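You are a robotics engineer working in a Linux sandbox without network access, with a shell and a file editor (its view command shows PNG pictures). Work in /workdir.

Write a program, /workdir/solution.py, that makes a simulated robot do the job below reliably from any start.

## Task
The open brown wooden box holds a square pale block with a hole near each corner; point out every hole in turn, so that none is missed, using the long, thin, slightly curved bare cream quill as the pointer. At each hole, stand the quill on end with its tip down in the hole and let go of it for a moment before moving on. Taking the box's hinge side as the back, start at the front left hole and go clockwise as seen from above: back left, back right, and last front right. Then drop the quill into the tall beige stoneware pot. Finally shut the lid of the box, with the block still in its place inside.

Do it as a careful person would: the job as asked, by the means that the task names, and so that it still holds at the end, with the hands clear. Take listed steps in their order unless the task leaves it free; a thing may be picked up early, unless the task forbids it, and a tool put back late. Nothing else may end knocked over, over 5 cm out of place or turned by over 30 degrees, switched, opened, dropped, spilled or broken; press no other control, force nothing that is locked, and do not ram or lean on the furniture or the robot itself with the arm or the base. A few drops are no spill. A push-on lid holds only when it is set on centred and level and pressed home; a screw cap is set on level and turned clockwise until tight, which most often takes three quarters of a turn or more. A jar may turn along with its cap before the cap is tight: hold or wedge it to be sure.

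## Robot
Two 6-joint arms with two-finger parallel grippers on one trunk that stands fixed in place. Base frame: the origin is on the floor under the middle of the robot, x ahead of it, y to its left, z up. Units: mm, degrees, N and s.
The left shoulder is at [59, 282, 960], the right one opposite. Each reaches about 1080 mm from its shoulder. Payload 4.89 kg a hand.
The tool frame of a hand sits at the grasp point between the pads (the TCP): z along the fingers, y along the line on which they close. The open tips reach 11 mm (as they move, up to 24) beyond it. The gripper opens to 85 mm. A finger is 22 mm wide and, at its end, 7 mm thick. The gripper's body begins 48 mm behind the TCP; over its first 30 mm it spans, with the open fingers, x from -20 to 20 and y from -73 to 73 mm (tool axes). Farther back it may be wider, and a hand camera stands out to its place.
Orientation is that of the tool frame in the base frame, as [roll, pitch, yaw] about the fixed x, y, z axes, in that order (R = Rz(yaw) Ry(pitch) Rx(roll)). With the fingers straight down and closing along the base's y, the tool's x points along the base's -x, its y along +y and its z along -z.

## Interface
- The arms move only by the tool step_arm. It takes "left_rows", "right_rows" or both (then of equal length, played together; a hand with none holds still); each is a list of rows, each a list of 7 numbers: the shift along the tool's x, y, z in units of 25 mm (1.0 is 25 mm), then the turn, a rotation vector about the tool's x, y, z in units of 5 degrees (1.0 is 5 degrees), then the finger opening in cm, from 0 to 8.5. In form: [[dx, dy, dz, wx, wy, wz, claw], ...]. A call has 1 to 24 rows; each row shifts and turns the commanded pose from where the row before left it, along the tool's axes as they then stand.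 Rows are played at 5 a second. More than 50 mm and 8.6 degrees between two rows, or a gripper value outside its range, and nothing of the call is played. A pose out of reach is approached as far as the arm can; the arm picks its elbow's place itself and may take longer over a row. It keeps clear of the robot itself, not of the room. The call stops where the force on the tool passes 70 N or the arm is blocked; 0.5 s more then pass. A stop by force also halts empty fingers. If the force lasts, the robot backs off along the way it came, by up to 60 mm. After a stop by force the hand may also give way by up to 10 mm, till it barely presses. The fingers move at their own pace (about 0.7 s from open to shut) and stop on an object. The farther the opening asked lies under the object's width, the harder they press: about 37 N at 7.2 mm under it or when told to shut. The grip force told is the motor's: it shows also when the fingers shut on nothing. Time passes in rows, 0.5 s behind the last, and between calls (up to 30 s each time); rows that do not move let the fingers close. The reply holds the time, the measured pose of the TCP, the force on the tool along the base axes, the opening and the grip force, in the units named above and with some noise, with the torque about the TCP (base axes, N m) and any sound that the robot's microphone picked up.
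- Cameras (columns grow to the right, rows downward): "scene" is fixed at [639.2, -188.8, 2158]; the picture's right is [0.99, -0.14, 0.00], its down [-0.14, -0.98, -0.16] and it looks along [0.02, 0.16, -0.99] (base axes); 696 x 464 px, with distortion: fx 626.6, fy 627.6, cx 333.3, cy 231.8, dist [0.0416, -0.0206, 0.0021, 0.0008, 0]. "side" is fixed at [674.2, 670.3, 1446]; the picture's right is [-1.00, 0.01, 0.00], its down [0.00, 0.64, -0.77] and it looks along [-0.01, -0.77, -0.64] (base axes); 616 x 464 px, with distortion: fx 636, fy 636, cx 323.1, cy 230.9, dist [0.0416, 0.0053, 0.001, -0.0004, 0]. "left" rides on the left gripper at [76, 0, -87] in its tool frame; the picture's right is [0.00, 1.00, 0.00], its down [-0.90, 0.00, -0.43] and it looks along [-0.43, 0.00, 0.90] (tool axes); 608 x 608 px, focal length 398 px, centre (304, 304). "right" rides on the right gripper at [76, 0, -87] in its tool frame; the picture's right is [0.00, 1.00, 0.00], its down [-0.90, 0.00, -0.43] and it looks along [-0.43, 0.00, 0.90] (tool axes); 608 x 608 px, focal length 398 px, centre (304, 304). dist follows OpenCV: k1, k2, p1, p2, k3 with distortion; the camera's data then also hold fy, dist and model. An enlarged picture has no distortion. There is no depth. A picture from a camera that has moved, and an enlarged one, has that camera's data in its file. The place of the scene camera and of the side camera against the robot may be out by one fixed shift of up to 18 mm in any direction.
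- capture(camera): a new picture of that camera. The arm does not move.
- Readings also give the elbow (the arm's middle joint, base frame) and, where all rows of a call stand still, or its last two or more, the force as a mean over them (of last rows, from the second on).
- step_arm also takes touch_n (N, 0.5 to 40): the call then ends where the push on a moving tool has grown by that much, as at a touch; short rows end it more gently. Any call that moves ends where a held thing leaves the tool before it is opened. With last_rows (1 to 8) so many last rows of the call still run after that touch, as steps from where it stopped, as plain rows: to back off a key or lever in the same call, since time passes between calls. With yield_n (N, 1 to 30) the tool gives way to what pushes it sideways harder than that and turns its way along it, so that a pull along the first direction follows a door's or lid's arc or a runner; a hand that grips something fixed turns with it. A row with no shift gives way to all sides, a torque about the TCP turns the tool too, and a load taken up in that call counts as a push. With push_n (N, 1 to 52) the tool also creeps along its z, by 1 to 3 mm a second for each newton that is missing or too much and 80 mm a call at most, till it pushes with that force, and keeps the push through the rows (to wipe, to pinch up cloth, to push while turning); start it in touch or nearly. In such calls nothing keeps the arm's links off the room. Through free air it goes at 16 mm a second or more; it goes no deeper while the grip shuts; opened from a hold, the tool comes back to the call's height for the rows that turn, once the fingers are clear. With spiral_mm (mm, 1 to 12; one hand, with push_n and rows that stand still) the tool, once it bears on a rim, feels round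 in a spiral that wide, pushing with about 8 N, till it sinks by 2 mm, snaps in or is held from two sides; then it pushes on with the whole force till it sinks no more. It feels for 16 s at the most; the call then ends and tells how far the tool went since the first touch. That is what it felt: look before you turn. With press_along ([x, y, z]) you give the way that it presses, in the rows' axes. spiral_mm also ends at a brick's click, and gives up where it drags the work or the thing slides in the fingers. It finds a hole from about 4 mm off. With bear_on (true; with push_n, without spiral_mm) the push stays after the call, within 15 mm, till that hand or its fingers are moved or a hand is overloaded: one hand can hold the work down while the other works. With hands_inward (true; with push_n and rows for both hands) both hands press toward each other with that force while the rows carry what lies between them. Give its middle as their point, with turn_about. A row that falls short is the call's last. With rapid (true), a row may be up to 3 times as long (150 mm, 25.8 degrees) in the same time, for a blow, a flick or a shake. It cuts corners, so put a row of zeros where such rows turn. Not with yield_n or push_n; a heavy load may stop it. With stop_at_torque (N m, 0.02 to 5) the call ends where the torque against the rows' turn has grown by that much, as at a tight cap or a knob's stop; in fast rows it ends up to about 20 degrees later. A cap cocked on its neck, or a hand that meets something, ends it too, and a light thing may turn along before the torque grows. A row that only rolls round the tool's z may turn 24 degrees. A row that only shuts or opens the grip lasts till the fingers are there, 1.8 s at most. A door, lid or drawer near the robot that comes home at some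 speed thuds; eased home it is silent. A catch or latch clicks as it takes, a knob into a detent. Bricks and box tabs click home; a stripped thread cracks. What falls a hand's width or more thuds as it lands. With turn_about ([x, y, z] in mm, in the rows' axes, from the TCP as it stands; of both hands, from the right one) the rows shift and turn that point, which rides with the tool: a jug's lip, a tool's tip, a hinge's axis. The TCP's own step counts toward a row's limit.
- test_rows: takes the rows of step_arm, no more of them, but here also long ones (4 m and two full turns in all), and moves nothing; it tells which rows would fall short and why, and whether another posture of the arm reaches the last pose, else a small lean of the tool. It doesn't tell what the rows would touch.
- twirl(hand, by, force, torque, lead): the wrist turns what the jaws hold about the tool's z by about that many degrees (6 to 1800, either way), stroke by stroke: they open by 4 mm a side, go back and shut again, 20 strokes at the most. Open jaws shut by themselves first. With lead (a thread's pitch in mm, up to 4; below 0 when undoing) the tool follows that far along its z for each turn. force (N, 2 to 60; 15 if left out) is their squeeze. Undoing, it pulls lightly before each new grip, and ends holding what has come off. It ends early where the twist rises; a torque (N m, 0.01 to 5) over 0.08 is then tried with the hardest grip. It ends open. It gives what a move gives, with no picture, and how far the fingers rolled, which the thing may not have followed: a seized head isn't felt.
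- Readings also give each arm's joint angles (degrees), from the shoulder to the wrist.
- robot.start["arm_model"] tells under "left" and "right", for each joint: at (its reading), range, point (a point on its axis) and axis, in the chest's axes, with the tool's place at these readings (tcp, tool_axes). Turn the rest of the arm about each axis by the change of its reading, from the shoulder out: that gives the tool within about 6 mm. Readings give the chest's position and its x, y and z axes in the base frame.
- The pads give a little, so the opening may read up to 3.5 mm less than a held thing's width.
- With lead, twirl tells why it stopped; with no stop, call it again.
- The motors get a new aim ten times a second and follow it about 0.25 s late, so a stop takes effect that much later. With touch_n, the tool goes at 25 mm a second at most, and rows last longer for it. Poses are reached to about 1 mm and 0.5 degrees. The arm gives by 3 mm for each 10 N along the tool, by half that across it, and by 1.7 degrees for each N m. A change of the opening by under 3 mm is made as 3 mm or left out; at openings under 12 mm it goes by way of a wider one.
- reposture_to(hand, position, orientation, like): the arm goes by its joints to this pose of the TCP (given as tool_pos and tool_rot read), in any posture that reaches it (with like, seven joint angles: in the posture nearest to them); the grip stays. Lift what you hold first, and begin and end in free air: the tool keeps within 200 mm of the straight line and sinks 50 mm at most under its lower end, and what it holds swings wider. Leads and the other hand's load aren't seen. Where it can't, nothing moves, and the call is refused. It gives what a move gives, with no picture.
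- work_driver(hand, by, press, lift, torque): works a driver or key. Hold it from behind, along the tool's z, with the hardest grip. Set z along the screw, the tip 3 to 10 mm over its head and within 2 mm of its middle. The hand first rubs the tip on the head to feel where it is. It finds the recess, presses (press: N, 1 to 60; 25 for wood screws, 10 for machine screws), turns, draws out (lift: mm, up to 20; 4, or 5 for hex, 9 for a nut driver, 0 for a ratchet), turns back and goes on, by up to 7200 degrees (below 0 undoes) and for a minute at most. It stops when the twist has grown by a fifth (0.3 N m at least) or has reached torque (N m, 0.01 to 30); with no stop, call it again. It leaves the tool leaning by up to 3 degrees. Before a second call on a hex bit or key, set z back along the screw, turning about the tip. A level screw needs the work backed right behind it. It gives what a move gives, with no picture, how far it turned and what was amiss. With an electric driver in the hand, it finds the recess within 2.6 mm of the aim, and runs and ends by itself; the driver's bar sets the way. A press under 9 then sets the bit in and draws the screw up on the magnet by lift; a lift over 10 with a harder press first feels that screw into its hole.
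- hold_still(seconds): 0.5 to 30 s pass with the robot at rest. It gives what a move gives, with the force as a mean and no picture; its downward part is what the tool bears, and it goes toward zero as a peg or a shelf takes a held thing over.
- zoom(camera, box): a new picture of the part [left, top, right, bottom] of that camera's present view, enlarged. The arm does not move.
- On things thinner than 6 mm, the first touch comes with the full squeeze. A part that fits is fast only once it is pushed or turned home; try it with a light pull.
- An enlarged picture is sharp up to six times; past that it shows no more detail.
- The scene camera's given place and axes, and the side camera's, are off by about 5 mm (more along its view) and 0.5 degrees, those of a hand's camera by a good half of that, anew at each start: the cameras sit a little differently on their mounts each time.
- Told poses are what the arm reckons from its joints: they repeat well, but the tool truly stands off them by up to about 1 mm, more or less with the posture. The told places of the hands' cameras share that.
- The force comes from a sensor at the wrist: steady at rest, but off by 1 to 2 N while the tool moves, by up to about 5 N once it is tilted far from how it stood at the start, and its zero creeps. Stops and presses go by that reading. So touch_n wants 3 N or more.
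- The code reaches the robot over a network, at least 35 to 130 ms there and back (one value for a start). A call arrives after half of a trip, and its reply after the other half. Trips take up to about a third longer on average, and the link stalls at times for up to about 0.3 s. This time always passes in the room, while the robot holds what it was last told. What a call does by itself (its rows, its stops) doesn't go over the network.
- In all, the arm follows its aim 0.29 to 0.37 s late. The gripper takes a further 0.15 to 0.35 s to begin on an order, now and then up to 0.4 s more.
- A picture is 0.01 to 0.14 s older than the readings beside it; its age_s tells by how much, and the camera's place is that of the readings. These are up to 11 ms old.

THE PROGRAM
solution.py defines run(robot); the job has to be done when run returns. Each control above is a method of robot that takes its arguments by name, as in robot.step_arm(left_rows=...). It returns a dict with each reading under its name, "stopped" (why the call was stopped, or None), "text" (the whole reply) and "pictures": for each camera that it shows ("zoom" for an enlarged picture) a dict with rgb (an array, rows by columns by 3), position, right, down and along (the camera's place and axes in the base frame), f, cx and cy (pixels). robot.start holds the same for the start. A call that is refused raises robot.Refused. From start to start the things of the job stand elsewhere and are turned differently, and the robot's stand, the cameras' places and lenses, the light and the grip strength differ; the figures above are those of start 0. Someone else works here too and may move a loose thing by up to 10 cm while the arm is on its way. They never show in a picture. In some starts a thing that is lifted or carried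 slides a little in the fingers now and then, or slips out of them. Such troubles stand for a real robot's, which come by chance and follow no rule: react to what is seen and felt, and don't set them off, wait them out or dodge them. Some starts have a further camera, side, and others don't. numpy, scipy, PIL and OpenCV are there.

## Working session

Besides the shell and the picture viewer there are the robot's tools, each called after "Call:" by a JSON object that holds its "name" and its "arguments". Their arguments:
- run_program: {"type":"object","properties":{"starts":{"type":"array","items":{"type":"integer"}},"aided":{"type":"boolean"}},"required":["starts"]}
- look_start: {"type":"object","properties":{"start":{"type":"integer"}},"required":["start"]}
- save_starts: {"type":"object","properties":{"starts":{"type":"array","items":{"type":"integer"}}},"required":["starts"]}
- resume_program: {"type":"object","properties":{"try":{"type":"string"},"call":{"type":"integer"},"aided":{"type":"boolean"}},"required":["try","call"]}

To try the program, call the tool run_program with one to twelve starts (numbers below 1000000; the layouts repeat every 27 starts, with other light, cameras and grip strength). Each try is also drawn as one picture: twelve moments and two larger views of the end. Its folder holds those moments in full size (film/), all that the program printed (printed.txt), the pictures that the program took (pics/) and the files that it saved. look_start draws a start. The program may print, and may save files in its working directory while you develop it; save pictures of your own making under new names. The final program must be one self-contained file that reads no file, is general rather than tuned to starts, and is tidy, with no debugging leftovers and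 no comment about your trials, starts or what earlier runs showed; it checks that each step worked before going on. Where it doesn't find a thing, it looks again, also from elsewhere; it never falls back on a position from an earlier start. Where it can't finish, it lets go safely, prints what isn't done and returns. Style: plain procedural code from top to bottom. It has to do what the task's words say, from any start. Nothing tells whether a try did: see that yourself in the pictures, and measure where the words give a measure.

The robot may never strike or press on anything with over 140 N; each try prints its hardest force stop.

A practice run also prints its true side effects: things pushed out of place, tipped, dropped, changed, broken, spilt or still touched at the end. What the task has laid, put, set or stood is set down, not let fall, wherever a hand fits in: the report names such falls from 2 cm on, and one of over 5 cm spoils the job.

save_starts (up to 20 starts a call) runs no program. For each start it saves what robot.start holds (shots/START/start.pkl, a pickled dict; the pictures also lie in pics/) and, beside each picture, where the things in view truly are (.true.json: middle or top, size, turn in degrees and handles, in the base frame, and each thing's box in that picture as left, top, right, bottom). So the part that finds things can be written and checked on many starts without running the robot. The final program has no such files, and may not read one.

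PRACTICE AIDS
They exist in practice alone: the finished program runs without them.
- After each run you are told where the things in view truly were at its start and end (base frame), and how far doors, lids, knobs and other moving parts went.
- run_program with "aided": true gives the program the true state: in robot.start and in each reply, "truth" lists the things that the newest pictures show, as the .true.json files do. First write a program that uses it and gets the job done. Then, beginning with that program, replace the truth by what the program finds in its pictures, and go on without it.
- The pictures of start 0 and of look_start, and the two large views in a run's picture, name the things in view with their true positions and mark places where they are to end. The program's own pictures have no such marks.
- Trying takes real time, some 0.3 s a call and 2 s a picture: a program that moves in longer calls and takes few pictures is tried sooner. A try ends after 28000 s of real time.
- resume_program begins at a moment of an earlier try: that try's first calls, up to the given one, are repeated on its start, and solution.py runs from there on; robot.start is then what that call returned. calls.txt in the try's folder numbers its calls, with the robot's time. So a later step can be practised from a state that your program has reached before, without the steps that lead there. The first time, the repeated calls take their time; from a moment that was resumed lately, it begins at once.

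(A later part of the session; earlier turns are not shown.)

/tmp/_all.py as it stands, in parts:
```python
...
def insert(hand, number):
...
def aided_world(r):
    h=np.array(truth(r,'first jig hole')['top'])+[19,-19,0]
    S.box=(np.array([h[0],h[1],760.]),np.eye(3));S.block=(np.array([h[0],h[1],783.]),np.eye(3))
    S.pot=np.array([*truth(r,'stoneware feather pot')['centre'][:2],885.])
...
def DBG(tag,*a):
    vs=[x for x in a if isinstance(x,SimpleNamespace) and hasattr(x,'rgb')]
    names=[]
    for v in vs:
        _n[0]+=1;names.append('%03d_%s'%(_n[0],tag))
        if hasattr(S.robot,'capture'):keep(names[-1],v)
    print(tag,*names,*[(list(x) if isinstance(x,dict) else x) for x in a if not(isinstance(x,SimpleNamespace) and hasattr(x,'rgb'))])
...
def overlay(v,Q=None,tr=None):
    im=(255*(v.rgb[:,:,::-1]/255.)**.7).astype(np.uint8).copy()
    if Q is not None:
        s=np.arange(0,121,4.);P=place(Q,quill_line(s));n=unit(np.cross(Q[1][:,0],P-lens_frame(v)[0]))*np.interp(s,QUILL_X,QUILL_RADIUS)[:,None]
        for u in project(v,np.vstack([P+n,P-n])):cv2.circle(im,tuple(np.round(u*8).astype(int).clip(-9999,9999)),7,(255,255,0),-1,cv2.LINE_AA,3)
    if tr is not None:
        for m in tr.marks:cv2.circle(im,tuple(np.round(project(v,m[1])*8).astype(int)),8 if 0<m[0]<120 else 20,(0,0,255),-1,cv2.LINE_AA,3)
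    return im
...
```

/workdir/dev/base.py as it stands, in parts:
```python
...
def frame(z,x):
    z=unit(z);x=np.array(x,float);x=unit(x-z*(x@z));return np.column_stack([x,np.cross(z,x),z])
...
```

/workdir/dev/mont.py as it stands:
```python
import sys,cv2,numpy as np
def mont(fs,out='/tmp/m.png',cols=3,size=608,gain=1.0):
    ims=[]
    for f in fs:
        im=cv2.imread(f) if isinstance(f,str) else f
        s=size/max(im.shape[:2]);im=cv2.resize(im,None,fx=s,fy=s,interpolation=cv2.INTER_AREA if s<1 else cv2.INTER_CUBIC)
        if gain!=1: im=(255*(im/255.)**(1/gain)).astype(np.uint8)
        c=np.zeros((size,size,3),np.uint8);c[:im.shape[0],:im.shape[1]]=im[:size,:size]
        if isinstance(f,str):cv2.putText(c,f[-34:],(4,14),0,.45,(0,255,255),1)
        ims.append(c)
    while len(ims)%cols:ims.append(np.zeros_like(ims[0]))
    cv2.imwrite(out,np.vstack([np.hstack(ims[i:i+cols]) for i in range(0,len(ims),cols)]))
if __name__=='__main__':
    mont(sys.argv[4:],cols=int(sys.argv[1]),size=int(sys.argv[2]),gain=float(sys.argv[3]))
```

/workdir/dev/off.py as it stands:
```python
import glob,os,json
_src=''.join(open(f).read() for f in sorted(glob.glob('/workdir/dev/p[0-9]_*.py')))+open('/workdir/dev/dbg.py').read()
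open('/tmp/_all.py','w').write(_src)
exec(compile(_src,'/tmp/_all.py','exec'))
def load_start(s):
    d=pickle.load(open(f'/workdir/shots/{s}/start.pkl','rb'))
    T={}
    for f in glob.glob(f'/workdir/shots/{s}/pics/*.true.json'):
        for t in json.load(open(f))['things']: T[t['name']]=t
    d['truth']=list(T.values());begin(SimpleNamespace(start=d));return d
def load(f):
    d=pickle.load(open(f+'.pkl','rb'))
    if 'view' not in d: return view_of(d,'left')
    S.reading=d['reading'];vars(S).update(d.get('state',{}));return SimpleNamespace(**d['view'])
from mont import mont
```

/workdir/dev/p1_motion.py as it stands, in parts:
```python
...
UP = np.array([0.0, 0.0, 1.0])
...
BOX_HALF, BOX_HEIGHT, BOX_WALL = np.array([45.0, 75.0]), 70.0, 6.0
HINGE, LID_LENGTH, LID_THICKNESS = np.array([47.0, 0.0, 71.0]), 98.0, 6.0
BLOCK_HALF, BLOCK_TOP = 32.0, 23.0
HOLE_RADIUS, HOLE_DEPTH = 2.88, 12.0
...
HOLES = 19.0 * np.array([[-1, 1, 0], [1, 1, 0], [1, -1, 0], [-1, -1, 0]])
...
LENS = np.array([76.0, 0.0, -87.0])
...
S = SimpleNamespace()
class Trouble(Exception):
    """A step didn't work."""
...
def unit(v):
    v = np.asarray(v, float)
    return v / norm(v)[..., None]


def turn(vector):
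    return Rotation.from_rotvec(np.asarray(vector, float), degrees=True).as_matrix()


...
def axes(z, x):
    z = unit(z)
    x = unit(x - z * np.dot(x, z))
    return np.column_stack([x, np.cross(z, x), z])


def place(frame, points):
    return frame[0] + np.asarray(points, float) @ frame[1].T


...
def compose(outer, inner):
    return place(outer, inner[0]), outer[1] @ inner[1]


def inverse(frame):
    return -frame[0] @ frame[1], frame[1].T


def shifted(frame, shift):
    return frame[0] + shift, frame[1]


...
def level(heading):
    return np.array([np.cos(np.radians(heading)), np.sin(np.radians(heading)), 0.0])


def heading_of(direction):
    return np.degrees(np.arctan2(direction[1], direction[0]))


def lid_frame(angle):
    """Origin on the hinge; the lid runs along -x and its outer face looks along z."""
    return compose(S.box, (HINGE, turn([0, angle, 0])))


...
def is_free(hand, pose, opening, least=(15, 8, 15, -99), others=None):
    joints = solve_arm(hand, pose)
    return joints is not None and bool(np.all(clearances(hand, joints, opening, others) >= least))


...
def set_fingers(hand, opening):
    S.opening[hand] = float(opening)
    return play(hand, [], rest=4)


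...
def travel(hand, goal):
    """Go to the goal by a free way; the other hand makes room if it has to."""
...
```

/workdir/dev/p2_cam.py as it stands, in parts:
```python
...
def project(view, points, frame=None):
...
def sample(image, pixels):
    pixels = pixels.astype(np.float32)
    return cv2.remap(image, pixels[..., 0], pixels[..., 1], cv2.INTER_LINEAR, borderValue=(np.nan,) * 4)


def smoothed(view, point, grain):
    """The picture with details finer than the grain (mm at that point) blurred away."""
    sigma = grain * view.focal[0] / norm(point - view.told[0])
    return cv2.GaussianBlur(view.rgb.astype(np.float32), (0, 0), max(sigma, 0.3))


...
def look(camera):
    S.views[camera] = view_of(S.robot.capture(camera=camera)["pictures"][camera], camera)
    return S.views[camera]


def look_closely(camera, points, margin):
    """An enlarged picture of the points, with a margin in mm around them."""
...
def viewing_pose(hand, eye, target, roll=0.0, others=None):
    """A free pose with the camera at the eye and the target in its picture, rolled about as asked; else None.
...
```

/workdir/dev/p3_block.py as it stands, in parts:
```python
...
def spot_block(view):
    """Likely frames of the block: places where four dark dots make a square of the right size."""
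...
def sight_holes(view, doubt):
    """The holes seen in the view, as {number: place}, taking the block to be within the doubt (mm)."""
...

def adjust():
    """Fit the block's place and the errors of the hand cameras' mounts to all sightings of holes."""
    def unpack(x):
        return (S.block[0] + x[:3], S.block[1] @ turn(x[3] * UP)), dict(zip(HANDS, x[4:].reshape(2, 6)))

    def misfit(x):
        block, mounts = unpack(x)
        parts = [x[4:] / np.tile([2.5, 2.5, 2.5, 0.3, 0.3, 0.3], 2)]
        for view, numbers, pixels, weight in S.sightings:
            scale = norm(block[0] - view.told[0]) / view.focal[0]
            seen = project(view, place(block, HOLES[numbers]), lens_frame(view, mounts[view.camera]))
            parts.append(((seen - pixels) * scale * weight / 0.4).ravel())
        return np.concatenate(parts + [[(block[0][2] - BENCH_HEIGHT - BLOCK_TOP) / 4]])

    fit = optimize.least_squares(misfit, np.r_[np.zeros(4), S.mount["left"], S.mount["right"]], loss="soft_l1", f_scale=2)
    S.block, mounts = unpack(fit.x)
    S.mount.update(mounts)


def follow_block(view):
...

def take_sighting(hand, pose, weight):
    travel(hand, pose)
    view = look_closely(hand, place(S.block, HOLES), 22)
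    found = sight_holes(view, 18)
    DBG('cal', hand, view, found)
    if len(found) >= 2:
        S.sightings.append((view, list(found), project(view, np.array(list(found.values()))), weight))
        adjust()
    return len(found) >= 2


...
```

View /tmp/m.png

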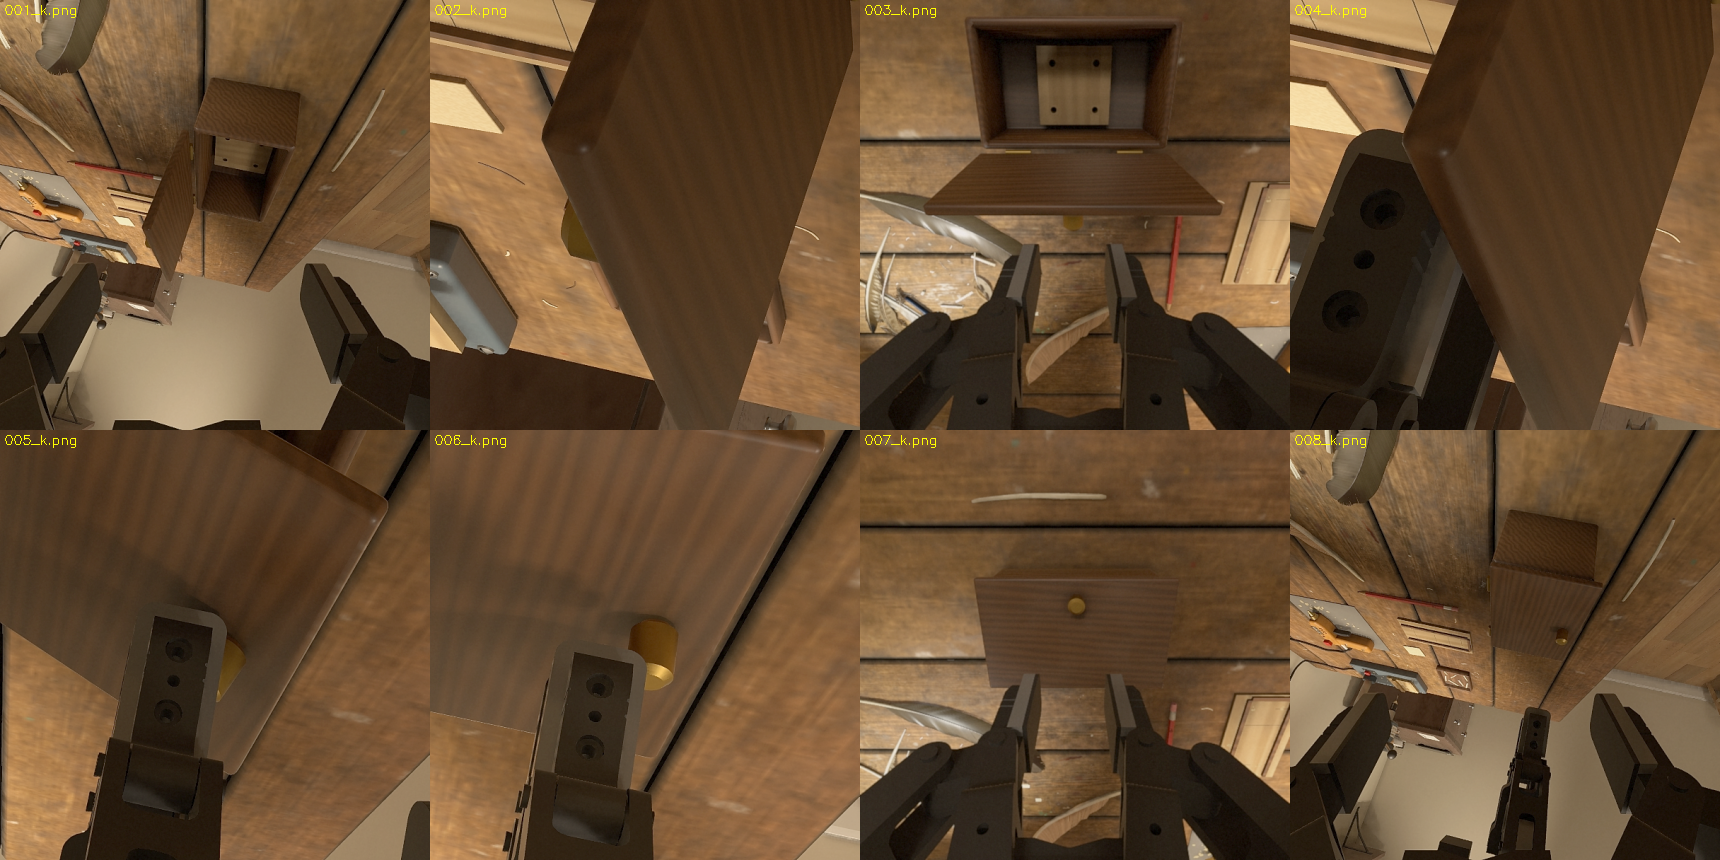

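```bash
cd /workdir; python3 - <<'E'
p='/workdir/dev/p3_block.py';s=open(p).read()
a=s.index('def take_sighting')
s=s[:a]+'''def edge_strength(view, image, frames, corners):
    """For each frame, how well the outline through these corners lies on edges in the picture."""
    corners = np.array(corners, float)
    sides = np.roll(corners, -1, 0) - corners
    shares = np.linspace(0.1, 0.9, 12)[:, None]
    points = np.array([place(frame, (corners[:, None] + shares * sides[:, None]).reshape(-1, 3)) for frame in frames])
    along = np.array([np.repeat(sides, len(shares), 0) @ frame[1].T for frame in frames])
    across = 1.3 * unit(np.cross(along, points - view.told[0]))
    step = sample(image, project(view, points + across)) - sample(image, project(view, points - across))
    return np.tanh(np.nan_to_num(np.abs(step)) / 0.35).mean(1)


def measure_box(views, anew):
    """Fit the box and the angle of its lid to the edges in the views; anew, also find the hinge's side."""
    images = [np.log(smoothed(view, S.block[0], 0.7)[..., 1] + 6) for view in views]
    square = np.array([[1, 1, 0], [1, -1, 0], [-1, -1, 0], [-1, 1, 0]])
    body = [square * [*(BOX_HALF - inset), 0] + height * UP for inset, height in ((0.5, 0), (0.5, BOX_HEIGHT), (5.5, BOX_HEIGHT))]
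    lid = [square * [LID_LENGTH / 2 - 2.5, BOX_HALF[1] - 0.5, 0] + [-LID_LENGTH / 2 - 2, 0, z] for z in (0.5, LID_THICKNESS - 0.5)]

    def merit(frames, outlines):
        return sum(edge_strength(view, image, frames, outline) for view, image in zip(views, images) for outline in outlines)

    def moved_box(box, x, y, yaw):
        return compose(box, (np.array([x, y, 0.0]), turn(yaw * UP)))

    box = S.box
    if anew:
        centred = shifted(S.block, -BLOCK_TOP * UP)
        boxes = [moved_box(moved_box(centred, 0, 0, yaw), x, y, 0)
                 for yaw in (0, 90) for x in range(-6, 7, 2) for y in range(-36, 37, 2)]
        box = boxes[merit(boxes, body).argmax()]
    choices = [(moved_box(box, 0, 0, yaw), angle) for yaw in (0, 180)[:1 + anew] for angle in np.arange(0, 108, 1.5)]
    box, angle = choices[merit([lid_frame(angle, box) for box, angle in choices], lid).argmax()]
    for step in (1.5, 1.0, 0.5, 0.25):
        choices = [(moved_box(box, x, y, yaw / 2), angle + swing)
                   for x, y, yaw, swing in itertools.product((-step, 0, step), repeat=4)]
        merits = merit([c[0] for c in choices], body) + merit([lid_frame(c[1], c[0]) for c in choices], lid)
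        box, angle = choices[merits.argmax()]
    S.box, S.lid = box, angle
    quarters = np.round((heading_of(box[1][:, 0]) - heading_of(S.block[1][:, 0])) / 90)
    S.block = S.block[0], S.block[1] @ turn(90 * quarters * UP)
    DBG('box', *views, S.box[0], heading_of(S.box[1][:, 0]), S.lid, merits.max() / len(views))


def watching_pose(hand):
    """Where this hand's camera looks into the box from the side while the other hand works."""
    for aside, height in ((230, 280), (260, 300), (300, 330), (200, 330)):
        eye = place(S.block, [-50, -S.arms[hand].sign * aside, height])
        pose = viewing_pose(hand, eye, S.block[0] + 60 * UP, 70)
        if pose is not None:
            return pose
    return None


def close_pose(hand):
    """Where the camera sees the holes from as near, and with the hand turned, as it will be at work."""
    for heading, slant in itertools.product(sorted(range(-45, 46, 15), key=abs), (45, 55)):
        ahead = level(heading_of(S.box[1][:, 0]) + heading)
        orientation = axes(ahead * np.sin(np.radians(slant)) - UP * np.cos(np.radians(slant)), -UP)
        pose = place(S.block, [10, 0, 0]) - 112 * ahead + 135 * UP - orientation @ LENS, orientation
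        if is_free(hand, pose, S.opening[hand], (15, 10, 0, 0)):
            return pose
    return None


def take_sighting(hand, pose, weight):
    if pose is None:
        return False
    travel(hand, pose)
    view = look_closely(hand, place(S.block, HOLES), 22)
    found = sight_holes(view, 18)
    DBG('cal', hand, view, found)
    if len(found) >= 2:
        S.sightings.append((view, list(found), project(view, np.array(list(found.values()))), weight))
        adjust()
    return len(found) >= 2


def calibrate(hand):
    """Sight the holes from several sides; this fixes the block's place and the camera's mount."""
    seen, views = 0, []
    for offset, roll in (((-70, 60, 340), 0), ((-60, 200, 300), -60), ((-40, 100, 300), 150)):
        eye = S.block[0] + np.array(offset) * [1, -S.arms[hand].sign, 1]
        seen += take_sighting(hand, viewing_pose(hand, eye, S.block[0] + 25 * UP, roll), 1)
    views.append(look(hand))
    seen += take_sighting(hand, watching_pose(hand), 3)
    views.append(look(hand))
    if seen < 2:
        raise Trouble("the %s camera doesn't see the holes" % hand)
    measure_box(views, False)
    set_fingers(hand, 14)
    take_sighting(hand, close_pose(hand), 3)
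'''
s=s.replace('''    S.block, mounts = unpack(fit.x)
''','''    block, mounts = unpack(fit.x)
    move_block(block)
    S.table = block[0][2] - BLOCK_TOP
''')
s=s.replace('''def adjust():''','''def move_block(block):
    """Take the block, and the box with it, to be in this place."""
    S.box, S.block = compose(block, compose(inverse(S.block), S.box)), block


def adjust():''')
open(p,'w').write(s)
p='/workdir/dev/p1_motion.py';s=open(p).read()
s=s.replace('''def lid_frame(angle):''','''def lid_frame(angle, box=None):''').replace("return compose(S.box, (HINGE, turn([0, angle, 0])))","return compose(box or S.box, (HINGE, turn([0, angle, 0])))")
s=s.replace("BLOCK_HALF, BLOCK_TOP = 32.0, 23.0","KNOB = np.array([-82.7, 0.0, 20.0])\nBLOCK_HALF, BLOCK_TOP = 32.0, 23.2")
open(p,'w').write(s)
E
cat > /tmp/t.py <<'E'
import sys,time;sys.path.insert(0,'/workdir/dev')
exec(open('/workdir/dev/off.py').read())
for s in (3,8,12,14,17,22):
    d=load_start(s);aided_world(d);B=S.block[0]
    for n in (1,4,5):
        v=load(f'runs/012_start{s}/{n:03d}_sv');t0=time.time()
        S.block=spot_block(v)[0];print(s,n,S.block[0]-B,round(heading_of(S.block[1][:,0])),end=' ');measure_box([v],True)
print(time.time()-t0)
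d=load_start(0)
vs=[load(f'runs/014_start0/{n:03d}_k') for n in (7,8)]
S.mount['right']=np.array([5.33,-0.54,2.68,0.26,0.27,-0.33]);S.mount['left']=np.array([1.74,-1.49,0.73,-0.24,-0.2,-0.16])
S.box=shifted(S.box,[-6,0,0]);measure_box(vs,False)
E
python3 /tmp/t.py
```

```text
3 1 [ 1.  -1.   0.2] 0 box 001_box [785.   149.25 760.  ] -0.125 -2.25 3.2414331
3 4 [-2.   0.   0.2] 0 box 002_box [778.25 145.   760.  ] 0.25 77.25 3.1995072
3 5 [0.  2.  0.2] 0 box 003_box [781.76 156.5  760.  ] -0.5 0.25 3.4110246
8 1 [ 0.  -1.   0.2] 0 box 004_box [835.25 247.25 760.  ] 179.625 43.0 2.76834
8 4 [1.  0.  0.2] 0 box 005_box [836.5  248.75 760.  ] 180.0 46.0 2.6783748
8 5 [ 1.  -1.   0.2] 0 box 006_box [831.  249.5 760. ] 0.0 88.5 2.947423
12 1 [-2.   2.   0.2] 0 box 007_box [883.  249.5 760. ] 179.125 53.25 2.5811114
12 4 [2.  1.  0.2] 0 box 008_box [881.75 249.25 760.  ] -0.25 34.25 2.817903
12 5 [ 0.  -1.   0.2] 0 box 009_box [879.25 249.26 760.  ] 0.12499999999999997 89.5 3.1586328
14 1 [1.  2.  0.2] 0 box 010_box [786.75 152.5  760.  ] 179.875 34.5 2.9692192
14 4 [-1.  -1.   0.2] 0 box 011_box [783.   148.75 760.  ] 179.875 34.5 2.9041295
14 5 [-2.   4.   0.2] 0 box 012_box [778.  159.5 760. ] 0.125 24.25 3.210501
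17 1 [-2.   0.   0.2] 0 box 013_box [780.74 198.5  760.  ] 0.8750000000000002 78.5 3.2419434
17 4 [4.  2.  0.2] 0 box 014_box [789.   200.75 760.  ] 179.75 32.25 3.3846178
17 5 [ 2.  -3.   0.2] 0 box 015_box [785.25 196.99 760.  ] 0.875 -3.0 3.3008573
22 1 [-3.   1.   0.2] 0 box 016_box [831.5  151.25 760.  ] 179.875 44.75 2.785991
22 4 [ 2.  -1.   0.2] 0 box 017_box [838.51 149.49 760.  ] 179.5 44.5 2.653475
22 5 [ 0.  -2.   0.2] 0 box 018_box [834.24 152.75 760.  ] -0.7500000000000001 1.0 3.043482
1.5825691223144531
box 019_box 020_box [824.75 148.74 760.  ] 0.125 0.25 1.4126003
```

```bash
cd /workdir; cat > /tmp/t.py <<'E'
import sys,time;sys.path.insert(0,'/workdir/dev')
exec(open('/workdir/dev/off.py').read())
ims=[]
for s,f in ((8,'012_start8/001_sv'),(14,'012_start14/005_sv'),(22,'012_start22/004_sv'),(0,'009_start0/019_z70'),(0,'014_start0/008_k')):
    d=load_start(s);v=load('runs/'+f);aided_world(d)
    c=project(v,S.block[0]+50*UP).astype(int);c=np.clip(c,150,458)
    L=np.log(cv2.GaussianBlur(v.rgb.astype(np.float32),(0,0),1.)+6)[c[1]-150:c[1]+150,c[0]-150:c[0]+150]
    ims.append(overlay(v)[c[1]-150:c[1]+150,c[0]-150:c[0]+150])
    for k in (1,.85,.7):
        f=L[...,1]-k*L[...,0];lo,hi=np.percentile(f,[2,85]);ims.append(cv2.cvtColor(np.clip((f-lo)/(hi-lo)*255,0,255).astype(np.uint8),8))
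mont([ims[4*j+i] for i in range(4) for j in range(5)],cols=5,size=300)
E
python3 /tmp/t.py
```

```text
(no output)
```

View /tmp/m.png

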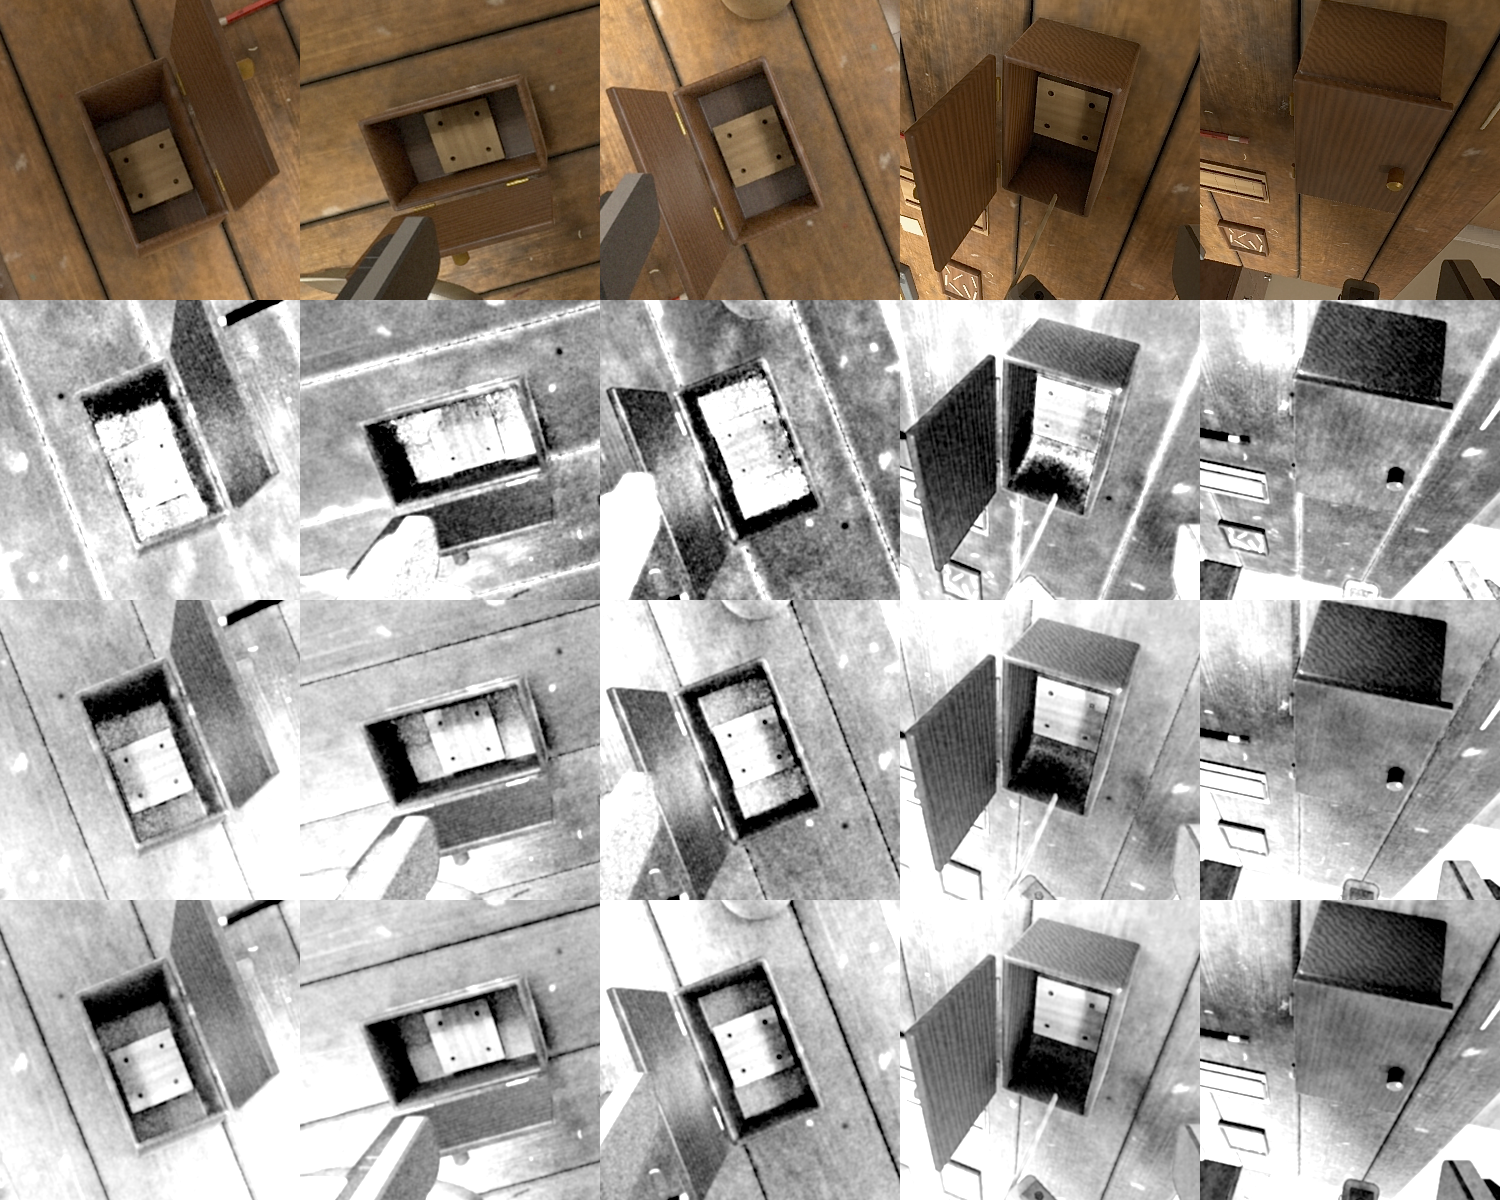

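```bash
cd /workdir; ls; ls dev runs; wc -l dev/*.py; cat dev/mk.sh; cat dev/p1_motion.py
```

```text
dev
pics
runs
shots
solution.py
start0
summ.py
dev:
base.py
dbg.py
mk.sh
mont.py
off.py
p1_motion.py
p2_cam.py
p3_block.py
p4_quillsee.py
p6_holes.py

runs:
003_start0
004_start0
005_start0
006_start0
007_start0
008_start0
009_start0
010_start0
011_start0
012_start12
012_start14
012_start17
012_start22
012_start3
012_start8
013_start0
014_start0
  150 dev/base.py
   44 dev/dbg.py
   14 dev/mont.py
   15 dev/off.py
  365 dev/p1_motion.py
  135 dev/p2_cam.py
  180 dev/p3_block.py
  164 dev/p4_quillsee.py
  148 dev/p6_holes.py
 1215 total
#!/bin/bash
cd /workdir; cat dev/p[0-9]_*.py dev/dbg.py "$@" > solution.py; python3 -c "import ast;ast.parse(open('solution.py').read())"
"""Point out the block's four holes with the quill, drop the quill into the pot and shut the box.

One hand works while the other one watches with its camera. Lengths are in mm, angles in degrees.
"""
import itertools
from types import SimpleNamespace

import cv2
import numpy as np
from scipy import ndimage, optimize
from scipy.spatial.transform import Rotation

UP = np.array([0.0, 0.0, 1.0])
HANDS = ("left", "right")
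OTHER = {"left": "right", "right": "left"}

# The things. Their own frames have x towards the hinge, y to the left and z up from the table.
BENCH_HEIGHT = 760.0
BOX_HALF, BOX_HEIGHT, BOX_WALL = np.array([45.0, 75.0]), 70.0, 6.0
HINGE, LID_LENGTH, LID_THICKNESS = np.array([47.0, 0.0, 71.0]), 98.0, 6.0
KNOB = np.array([-82.7, 0.0, 20.0])
BLOCK_HALF, BLOCK_TOP = 32.0, 23.2
HOLE_RADIUS, HOLE_DEPTH = 2.88, 12.0
HOLE_NAMES = ("front left", "back left", "back right", "front right")
HOLES = 19.0 * np.array([[-1, 1, 0], [1, 1, 0], [1, -1, 0], [-1, -1, 0]])
POT_RADIUS, POT_MOUTH, POT_HEIGHT = 42.0, 32.0, 125.0

# The quill's middle line: x runs from its tip to its cut end, y along its bow.
QUILL_LENGTH = 120.0
QUILL_X = [0, 1.5, 3, 10, 30, 51, 64, 80, 94, 108, 115, 120]
QUILL_BOW = [0, 0.1, 0.15, 0.5, 1.5, 2.6, 3.0, 2.8, 2.2, 1.4, 0.8, 0]
QUILL_RADIUS = [1.1, 1.6, 1.9, 2.0, 2.1, 2.05, 2.0, 1.85, 1.7, 1.55, 1.45, 1.15]

# The hand, in its tool frame.
FINGER_END, FINGER_HALF = 24.0, 11.0
LENS = np.array([76.0, 0.0, -87.0])
LENS_AXES = np.array([[0, -0.9021, -0.4315], [1, 0, 0], [0, -0.4315, 0.9021]])

S = SimpleNamespace()


class Trouble(Exception):
    """A step didn't work."""


# ---------------------------------------------------------------- geometry

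def norm(v):
    return np.linalg.norm(v, axis=-1)


def unit(v):
    v = np.asarray(v, float)
    return v / norm(v)[..., None]


def turn(vector):
    return Rotation.from_rotvec(np.asarray(vector, float), degrees=True).as_matrix()


def turn_between(a, b):
    """Rotation vector from orientation a to orientation b, in a's axes."""
    return Rotation.from_matrix(a.T @ b).as_rotvec(degrees=True)


def axes(z, x):
    z = unit(z)
    x = unit(x - z * np.dot(x, z))
    return np.column_stack([x, np.cross(z, x), z])


def place(frame, points):
    return frame[0] + np.asarray(points, float) @ frame[1].T


def local(frame, points):
    return (np.asarray(points, float) - frame[0]) @ frame[1]


def compose(outer, inner):
    return place(outer, inner[0]), outer[1] @ inner[1]


def inverse(frame):
    return -frame[0] @ frame[1], frame[1].T


def shifted(frame, shift):
    return frame[0] + shift, frame[1]


def quill_line(x):
    x = np.asarray(x, float)
    return np.stack([x, np.interp(x, QUILL_X, QUILL_BOW), 0 * x], -1)


def tangent(quill, station):
    """The quill's direction at the station, away from its tip."""
    return unit(np.diff(place(quill, quill_line([max(station - 8, 0), station + 8])), axis=0)[0])


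def level(heading):
    return np.array([np.cos(np.radians(heading)), np.sin(np.radians(heading)), 0.0])


def heading_of(direction):
    return np.degrees(np.arctan2(direction[1], direction[0]))


def lid_frame(angle, box=None):
    """Origin on the hinge; the lid runs along -x and its outer face looks along z."""
    return compose(box or S.box, (HINGE, turn([0, angle, 0])))


# ---------------------------------------------------------------- kinematics

def read_arm(start, hand):
    model = start["arm_model"][hand]
    point, axis, tcp = (np.array(model[key], float) for key in ("point", "axis", "tcp"))
    wrist = point[5] + axis[5] * np.dot(tcp - point[5], axis[5])
    links = [norm(v - axis[1] * np.dot(v, axis[1]))
             for v in (point[3] - point[1], point[4] - point[3], wrist - point[4])]
    return SimpleNamespace(sign=np.sign(axis[0][2]), base=point[0] + start["chest position"],
                           offset=np.dot(wrist - point[0], axis[1]), links=links, tool=norm(tcp - wrist),
                           limits=np.array(model["range"], float)[[0, 1, 3, 4, 5, 6]])


def skeleton(hand, joints):
    """The tool's pose, and the arm's side direction, elbow, forearm end and wrist."""
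    arm, q = S.arms[hand], np.radians(joints)
    ahead = np.array([np.cos(q[0]), arm.sign * np.sin(q[0]), 0])
    side = np.array([-ahead[1], ahead[0], 0])
    pitches = np.array([q[1], q[1] + q[2], q[1] + q[2] - q[3] + np.pi / 2, q[1] + q[2] - q[3]])
    upper, fore, link, back = np.outer(np.sin(pitches), ahead) + np.outer(np.cos(pitches), UP)
    elbow = arm.base + arm.links[0] * upper
    end = elbow + arm.links[1] * fore
    wrist = end + arm.links[2] * link + arm.offset * side
    z = arm.sign * np.cos(q[4]) * side - np.sin(q[4]) * back
    across = -arm.sign * np.cos(q[4]) * back - np.sin(q[4]) * side
    cos, sin = np.cos(q[5]), arm.sign * np.sin(q[5])
    orientation = np.column_stack([-link * cos - across * sin, link * sin - across * cos, z])
    return (wrist + arm.tool * z, orientation), side, elbow, end, wrist


def solve_arm(hand, pose):
    """Joint angles for a pose of the tool, or None where it lies beyond easy reach."""
    arm, (position, orientation) = S.arms[hand], pose
    z = orientation[:, 2]
    wrist = position - arm.tool * z - arm.base
    if norm(wrist[:2]) < 250:
        return None
    heading = np.arctan2(wrist[1], wrist[0]) - np.arcsin(arm.offset / norm(wrist[:2]))
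    ahead = np.array([np.cos(heading), np.sin(heading), 0])
    side = np.array([-ahead[1], ahead[0], 0])
    pitch = np.arctan2(-z @ ahead, -z[2])
    link = np.cos(pitch) * ahead - np.sin(pitch) * UP
    end = wrist - arm.links[2] * link
    a, b = arm.links[:2]
    cos = ((end @ ahead) ** 2 + end[2] ** 2 - a * a - b * b) / (2 * a * b)
    if abs(cos) > 1:
        return None
    elbow = np.arccos(cos)
    shoulder = np.arctan2(end @ ahead, end[2]) - np.arctan2(b * np.sin(elbow), a + b * cos)
    roll = np.arctan2(link @ orientation[:, 1], -link @ orientation[:, 0])
    joints = np.degrees([arm.sign * heading, shoulder, elbow, shoulder + elbow - pitch,
                         np.arccos(np.clip(arm.sign * z @ side, -1, 1)), arm.sign * roll])
    inside = np.all(joints > arm.limits[:, 0] + 4) and np.all(joints < arm.limits[:, 1] - 4)
    return joints if inside and joints[2] > 10 and 15 < joints[4] < 165 else None


def pose_of(hand):
    angles = S.reading[hand + "_tool_rot"]
    return np.array(S.reading[hand + "_tool_pos"], float), Rotation.from_euler("xyz", angles, degrees=True).as_matrix()


def joints_of(hand):
    return np.array(S.reading[hand + "_joint angles"], float)[[0, 1, 3, 4, 5, 6]]


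# ---------------------------------------------------------------- clearance

def hand_balls(opening):
    """Balls (x, y, z, radius) in the tool frame that cover the fingers, the camera and the wrist."""
    end = FINGER_END - 13 * (opening / 85) ** 3
    pad, knuckle = opening / 2 + 4, 52 + 0.13 * opening
    finger = [[x, pad, end - z, 6] for x in (-6, 6) for z in (5, 15, 25)]
    finger += [[0, pad + 8, end - 38, 15], [0, (pad + 8 + knuckle) / 2, end - 58, 17], [0, knuckle, end - 82, 16],
               [0, 22, -70, 26]]
    finger = np.array(finger, float)
    body = [[0, 0, -z, 42] for z in (105, 135, 165, 195)] + [[0, 0, -242, 52], [0, 0, -270, 46]]
    return np.vstack([finger, finger * [1, -1, 1, 1], body, [[-46, 0, -95, 34], [55, 0, -112, 20], [84, 0, -99, 32]]])


def arm_balls(hand, joints, opening):
    pose, side, elbow, end, wrist = skeleton(hand, joints)
    arm = S.arms[hand]
    balls = hand_balls(opening)
    balls[:, :3] = place(pose, balls[:, :3])
    inward = side * arm.offset
    for a, b, count, radius in ((wrist, end + inward, 3, 48), (end + 1.1 * inward, end - 0.1 * inward, 4, 54),
                                (end, elbow, 8, 52), (elbow + inward, arm.base + inward, 6, 70)):
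        balls = np.vstack([balls, np.column_stack([np.linspace(a, b, count), np.full(count, radius)])])
    return balls, pose


def quill_balls(quill):
    return np.column_stack([place(quill, quill_line(np.linspace(0, QUILL_LENGTH, 13))), np.full(13, 3.0)])


def slab_distance(frame, low, high, points):
    inside = local(frame, points)
    gap = np.maximum(np.array(low) - inside, inside - np.array(high))
    return norm(np.maximum(gap, 0)) + np.minimum(gap.max(1), 0)


def room_distance(points):
    """Distance of points from the box, its lid, the block and the pot."""
    distance = np.full(len(points), 500.0)
    if S.box is not None:
        inside = local(S.box, points)
        wall = np.abs((np.abs(inside[:, :2]) - BOX_HALF + BOX_WALL / 2).max(1)) - BOX_WALL / 2
        gap = np.column_stack([wall, inside[:, 2] - BOX_HEIGHT])
        distance = norm(np.maximum(gap, 0)) + np.minimum(gap.max(1), 0)
        lid, half = lid_frame(S.lid), BOX_HALF[1]
        distance = np.minimum(distance, slab_distance(lid, [-LID_LENGTH, -half, 0], [0, half, LID_THICKNESS], points))
        distance = np.minimum(distance, slab_distance(lid, [-90, -8, 0], [-74, 8, 22], points))
    if S.pot is not None:
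        radius = norm(points[:, :2] - S.pot[:2])
        gap = np.column_stack([np.maximum(radius - POT_RADIUS, POT_MOUTH - radius), points[:, 2] - S.pot[2]])
        distance = np.minimum(distance, norm(np.maximum(gap, 0)) + np.minimum(gap.max(1), 0))
    return distance


def ball_gap(a, b):
    return (norm(a[:, None, :3] - b[None, :, :3]) - a[:, None, 3] - b[None, :, 3]).min()


def other_balls(hand):
    return arm_balls(OTHER[hand], joints_of(OTHER[hand]), S.opening[OTHER[hand]])[0]


def clearances(hand, joints, opening, others):
    """Free room towards the table, the things on it, the other arm and a standing quill."""
    balls, pose = arm_balls(hand, joints, opening)
    standing = 500.0 if S.standing is None else ball_gap(balls, quill_balls(S.standing))
    if S.holder == hand:
        balls = np.vstack([balls, quill_balls(compose(pose, S.grasp))])
    return np.array([(balls[:, 2] - balls[:, 3]).min() - S.table, (room_distance(balls[:, :3]) - balls[:, 3]).min(),
                     ball_gap(balls, others) if others is not None else 500.0, standing])


def is_free(hand, pose, opening, least=(15, 8, 15, -99), others=None):
    joints = solve_arm(hand, pose)
    return joints is not None and bool(np.all(clearances(hand, joints, opening, others) >= least))


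# ---------------------------------------------------------------- moving

def play(hand, poses, rest=1, **options):
    """Send the hand through the poses. Tells why it stopped short, else None."""
    rows, last = [], pose_of(hand)
    claw = S.opening[hand] / 10
    for pose in poses:
        shift, spin = local(last, pose[0]) / 25, turn_between(last[1], pose[1]) / 5
        rows.append([*shift.tolist(), *spin.tolist(), claw])
        last = pose
    rows += [[0.0] * 6 + [claw]] * rest
    for first in range(0, len(rows), 24):
        S.reading = S.robot.step_arm(**{hand + "_rows": rows[first:first + 24]}, **options)
        if S.reading["stopped"]:
            return S.reading["stopped"]
        if "out of reach" in S.reading["text"]:
            return "out of reach"
    return None


def line(a, b, step=30.0):
    spin = turn_between(a[1], b[1])
    count = int(max(norm(b[0] - a[0]) / step, norm(spin) / min(6, step / 2))) + 1
    return [(a[0] + (b[0] - a[0]) * t, a[1] @ turn(spin * t)) for t in np.arange(1, count + 1) / count]


def glide(hand, pose, step=30.0, **options):
    return play(hand, line(pose_of(hand), pose, step), **options)


def set_fingers(hand, opening):
    S.opening[hand] = float(opening)
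    return play(hand, [], rest=4)


def swing(hand, a, b):
    """Poses from a to b: the point goes straight where it can, the turn follows the joints."""
    qa, qb = solve_arm(hand, a), solve_arm(hand, b)
    qa = joints_of(hand) if qa is None else qa
    if qb is None:
        return None
    count = int(max(norm(b[0] - a[0]) / 28, np.abs(qb - qa).max() / 6)) + 1
    while True:
        times = np.arange(count + 1) / count
        joints = [qa + (qb - qa) * t for t in times]
        poses = [skeleton(hand, q)[0] for q in joints]
        direct = [(a[0] + (b[0] - a[0]) * t, pose[1]) for t, pose in zip(times, poses)]
        solved = [solve_arm(hand, pose) for pose in direct[1:]]
        if all(q is not None for q in solved) and np.abs(np.diff([qa] + solved, axis=0)).max() < 12:
            poses, joints = direct, [qa] + solved
        if all(norm(u[0] - v[0]) < 36 and norm(turn_between(u[1], v[1])) < 7 for u, v in zip(poses, poses[1:])):
            return list(zip(poses[1:], joints[1:]))
        count += 1 + count // 5


def raised(hand, pose, height):
    """The pose lifted, and drawn towards the shoulder as far as the reach asks."""
    home = unit((S.arms[hand].base - pose[0]) * [1, 1, 0])
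    for back in range(0, 200, 20):
        candidate = shifted(pose, height * UP + back * home)
        if solve_arm(hand, candidate) is not None:
            return candidate
    return pose


def route(hand, goal):
    """A free way to the goal, with more room to spare the farther it is from both ends."""
    start, joints = pose_of(hand), solve_arm(hand, goal)
    if joints is None:
        return None
    others, opening = other_balls(hand), S.opening[hand]
    ends = [(pose[0], clearances(hand, q, opening, others)) for pose, q in ((start, joints_of(hand)), (goal, joints))]
    heights = ((0, 0), (0, 50), (50, 0), (50, 50), (0, 120), (120, 0), (120, 120), (190, 190))
    for by_home, (first, last) in itertools.product((False, True), heights):
        stops = [start, raised(hand, start, first)][:1 + bool(first)] + [S.home[hand]] * by_home
        stops += [raised(hand, goal, last)] * bool(last) + [goal]
        legs = [swing(hand, a, b) for a, b in zip(stops, stops[1:])]
        if any(leg is None for leg in legs):
            continue
        path = [step for leg in legs for step in leg]
        for pose, q in path:
            need = np.array([55.0, 25.0, 25.0, 25.0])
            for position, room in ends:
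                need = np.minimum(need, room - 2 + 0.2 * max(norm(pose[0] - position) - 15, 0))
            if np.any(clearances(hand, q, opening, others) < need):
                break
        else:
            return [pose for pose, _ in path]
    return None


def travel(hand, goal):
    """Go to the goal by a free way; the other hand makes room if it has to."""
    joints = solve_arm(hand, goal)
    if joints is None:
        raise Trouble("a pose is out of reach")
    crowded = clearances(hand, joints, S.opening[hand], other_balls(hand))[2] < 12
    path = None if crowded else route(hand, goal)
    other = OTHER[hand]
    if path is None and norm(pose_of(other)[0] - S.home[other][0]) > 20:
        away = route(other, S.home[other])
        if away is not None:
            play(other, away)
            path = route(hand, goal)
    if path is None:
        raise Trouble("no free way for the %s hand" % hand)
    stopped = play(hand, path)
    if stopped:
        raise Trouble(stopped)
```

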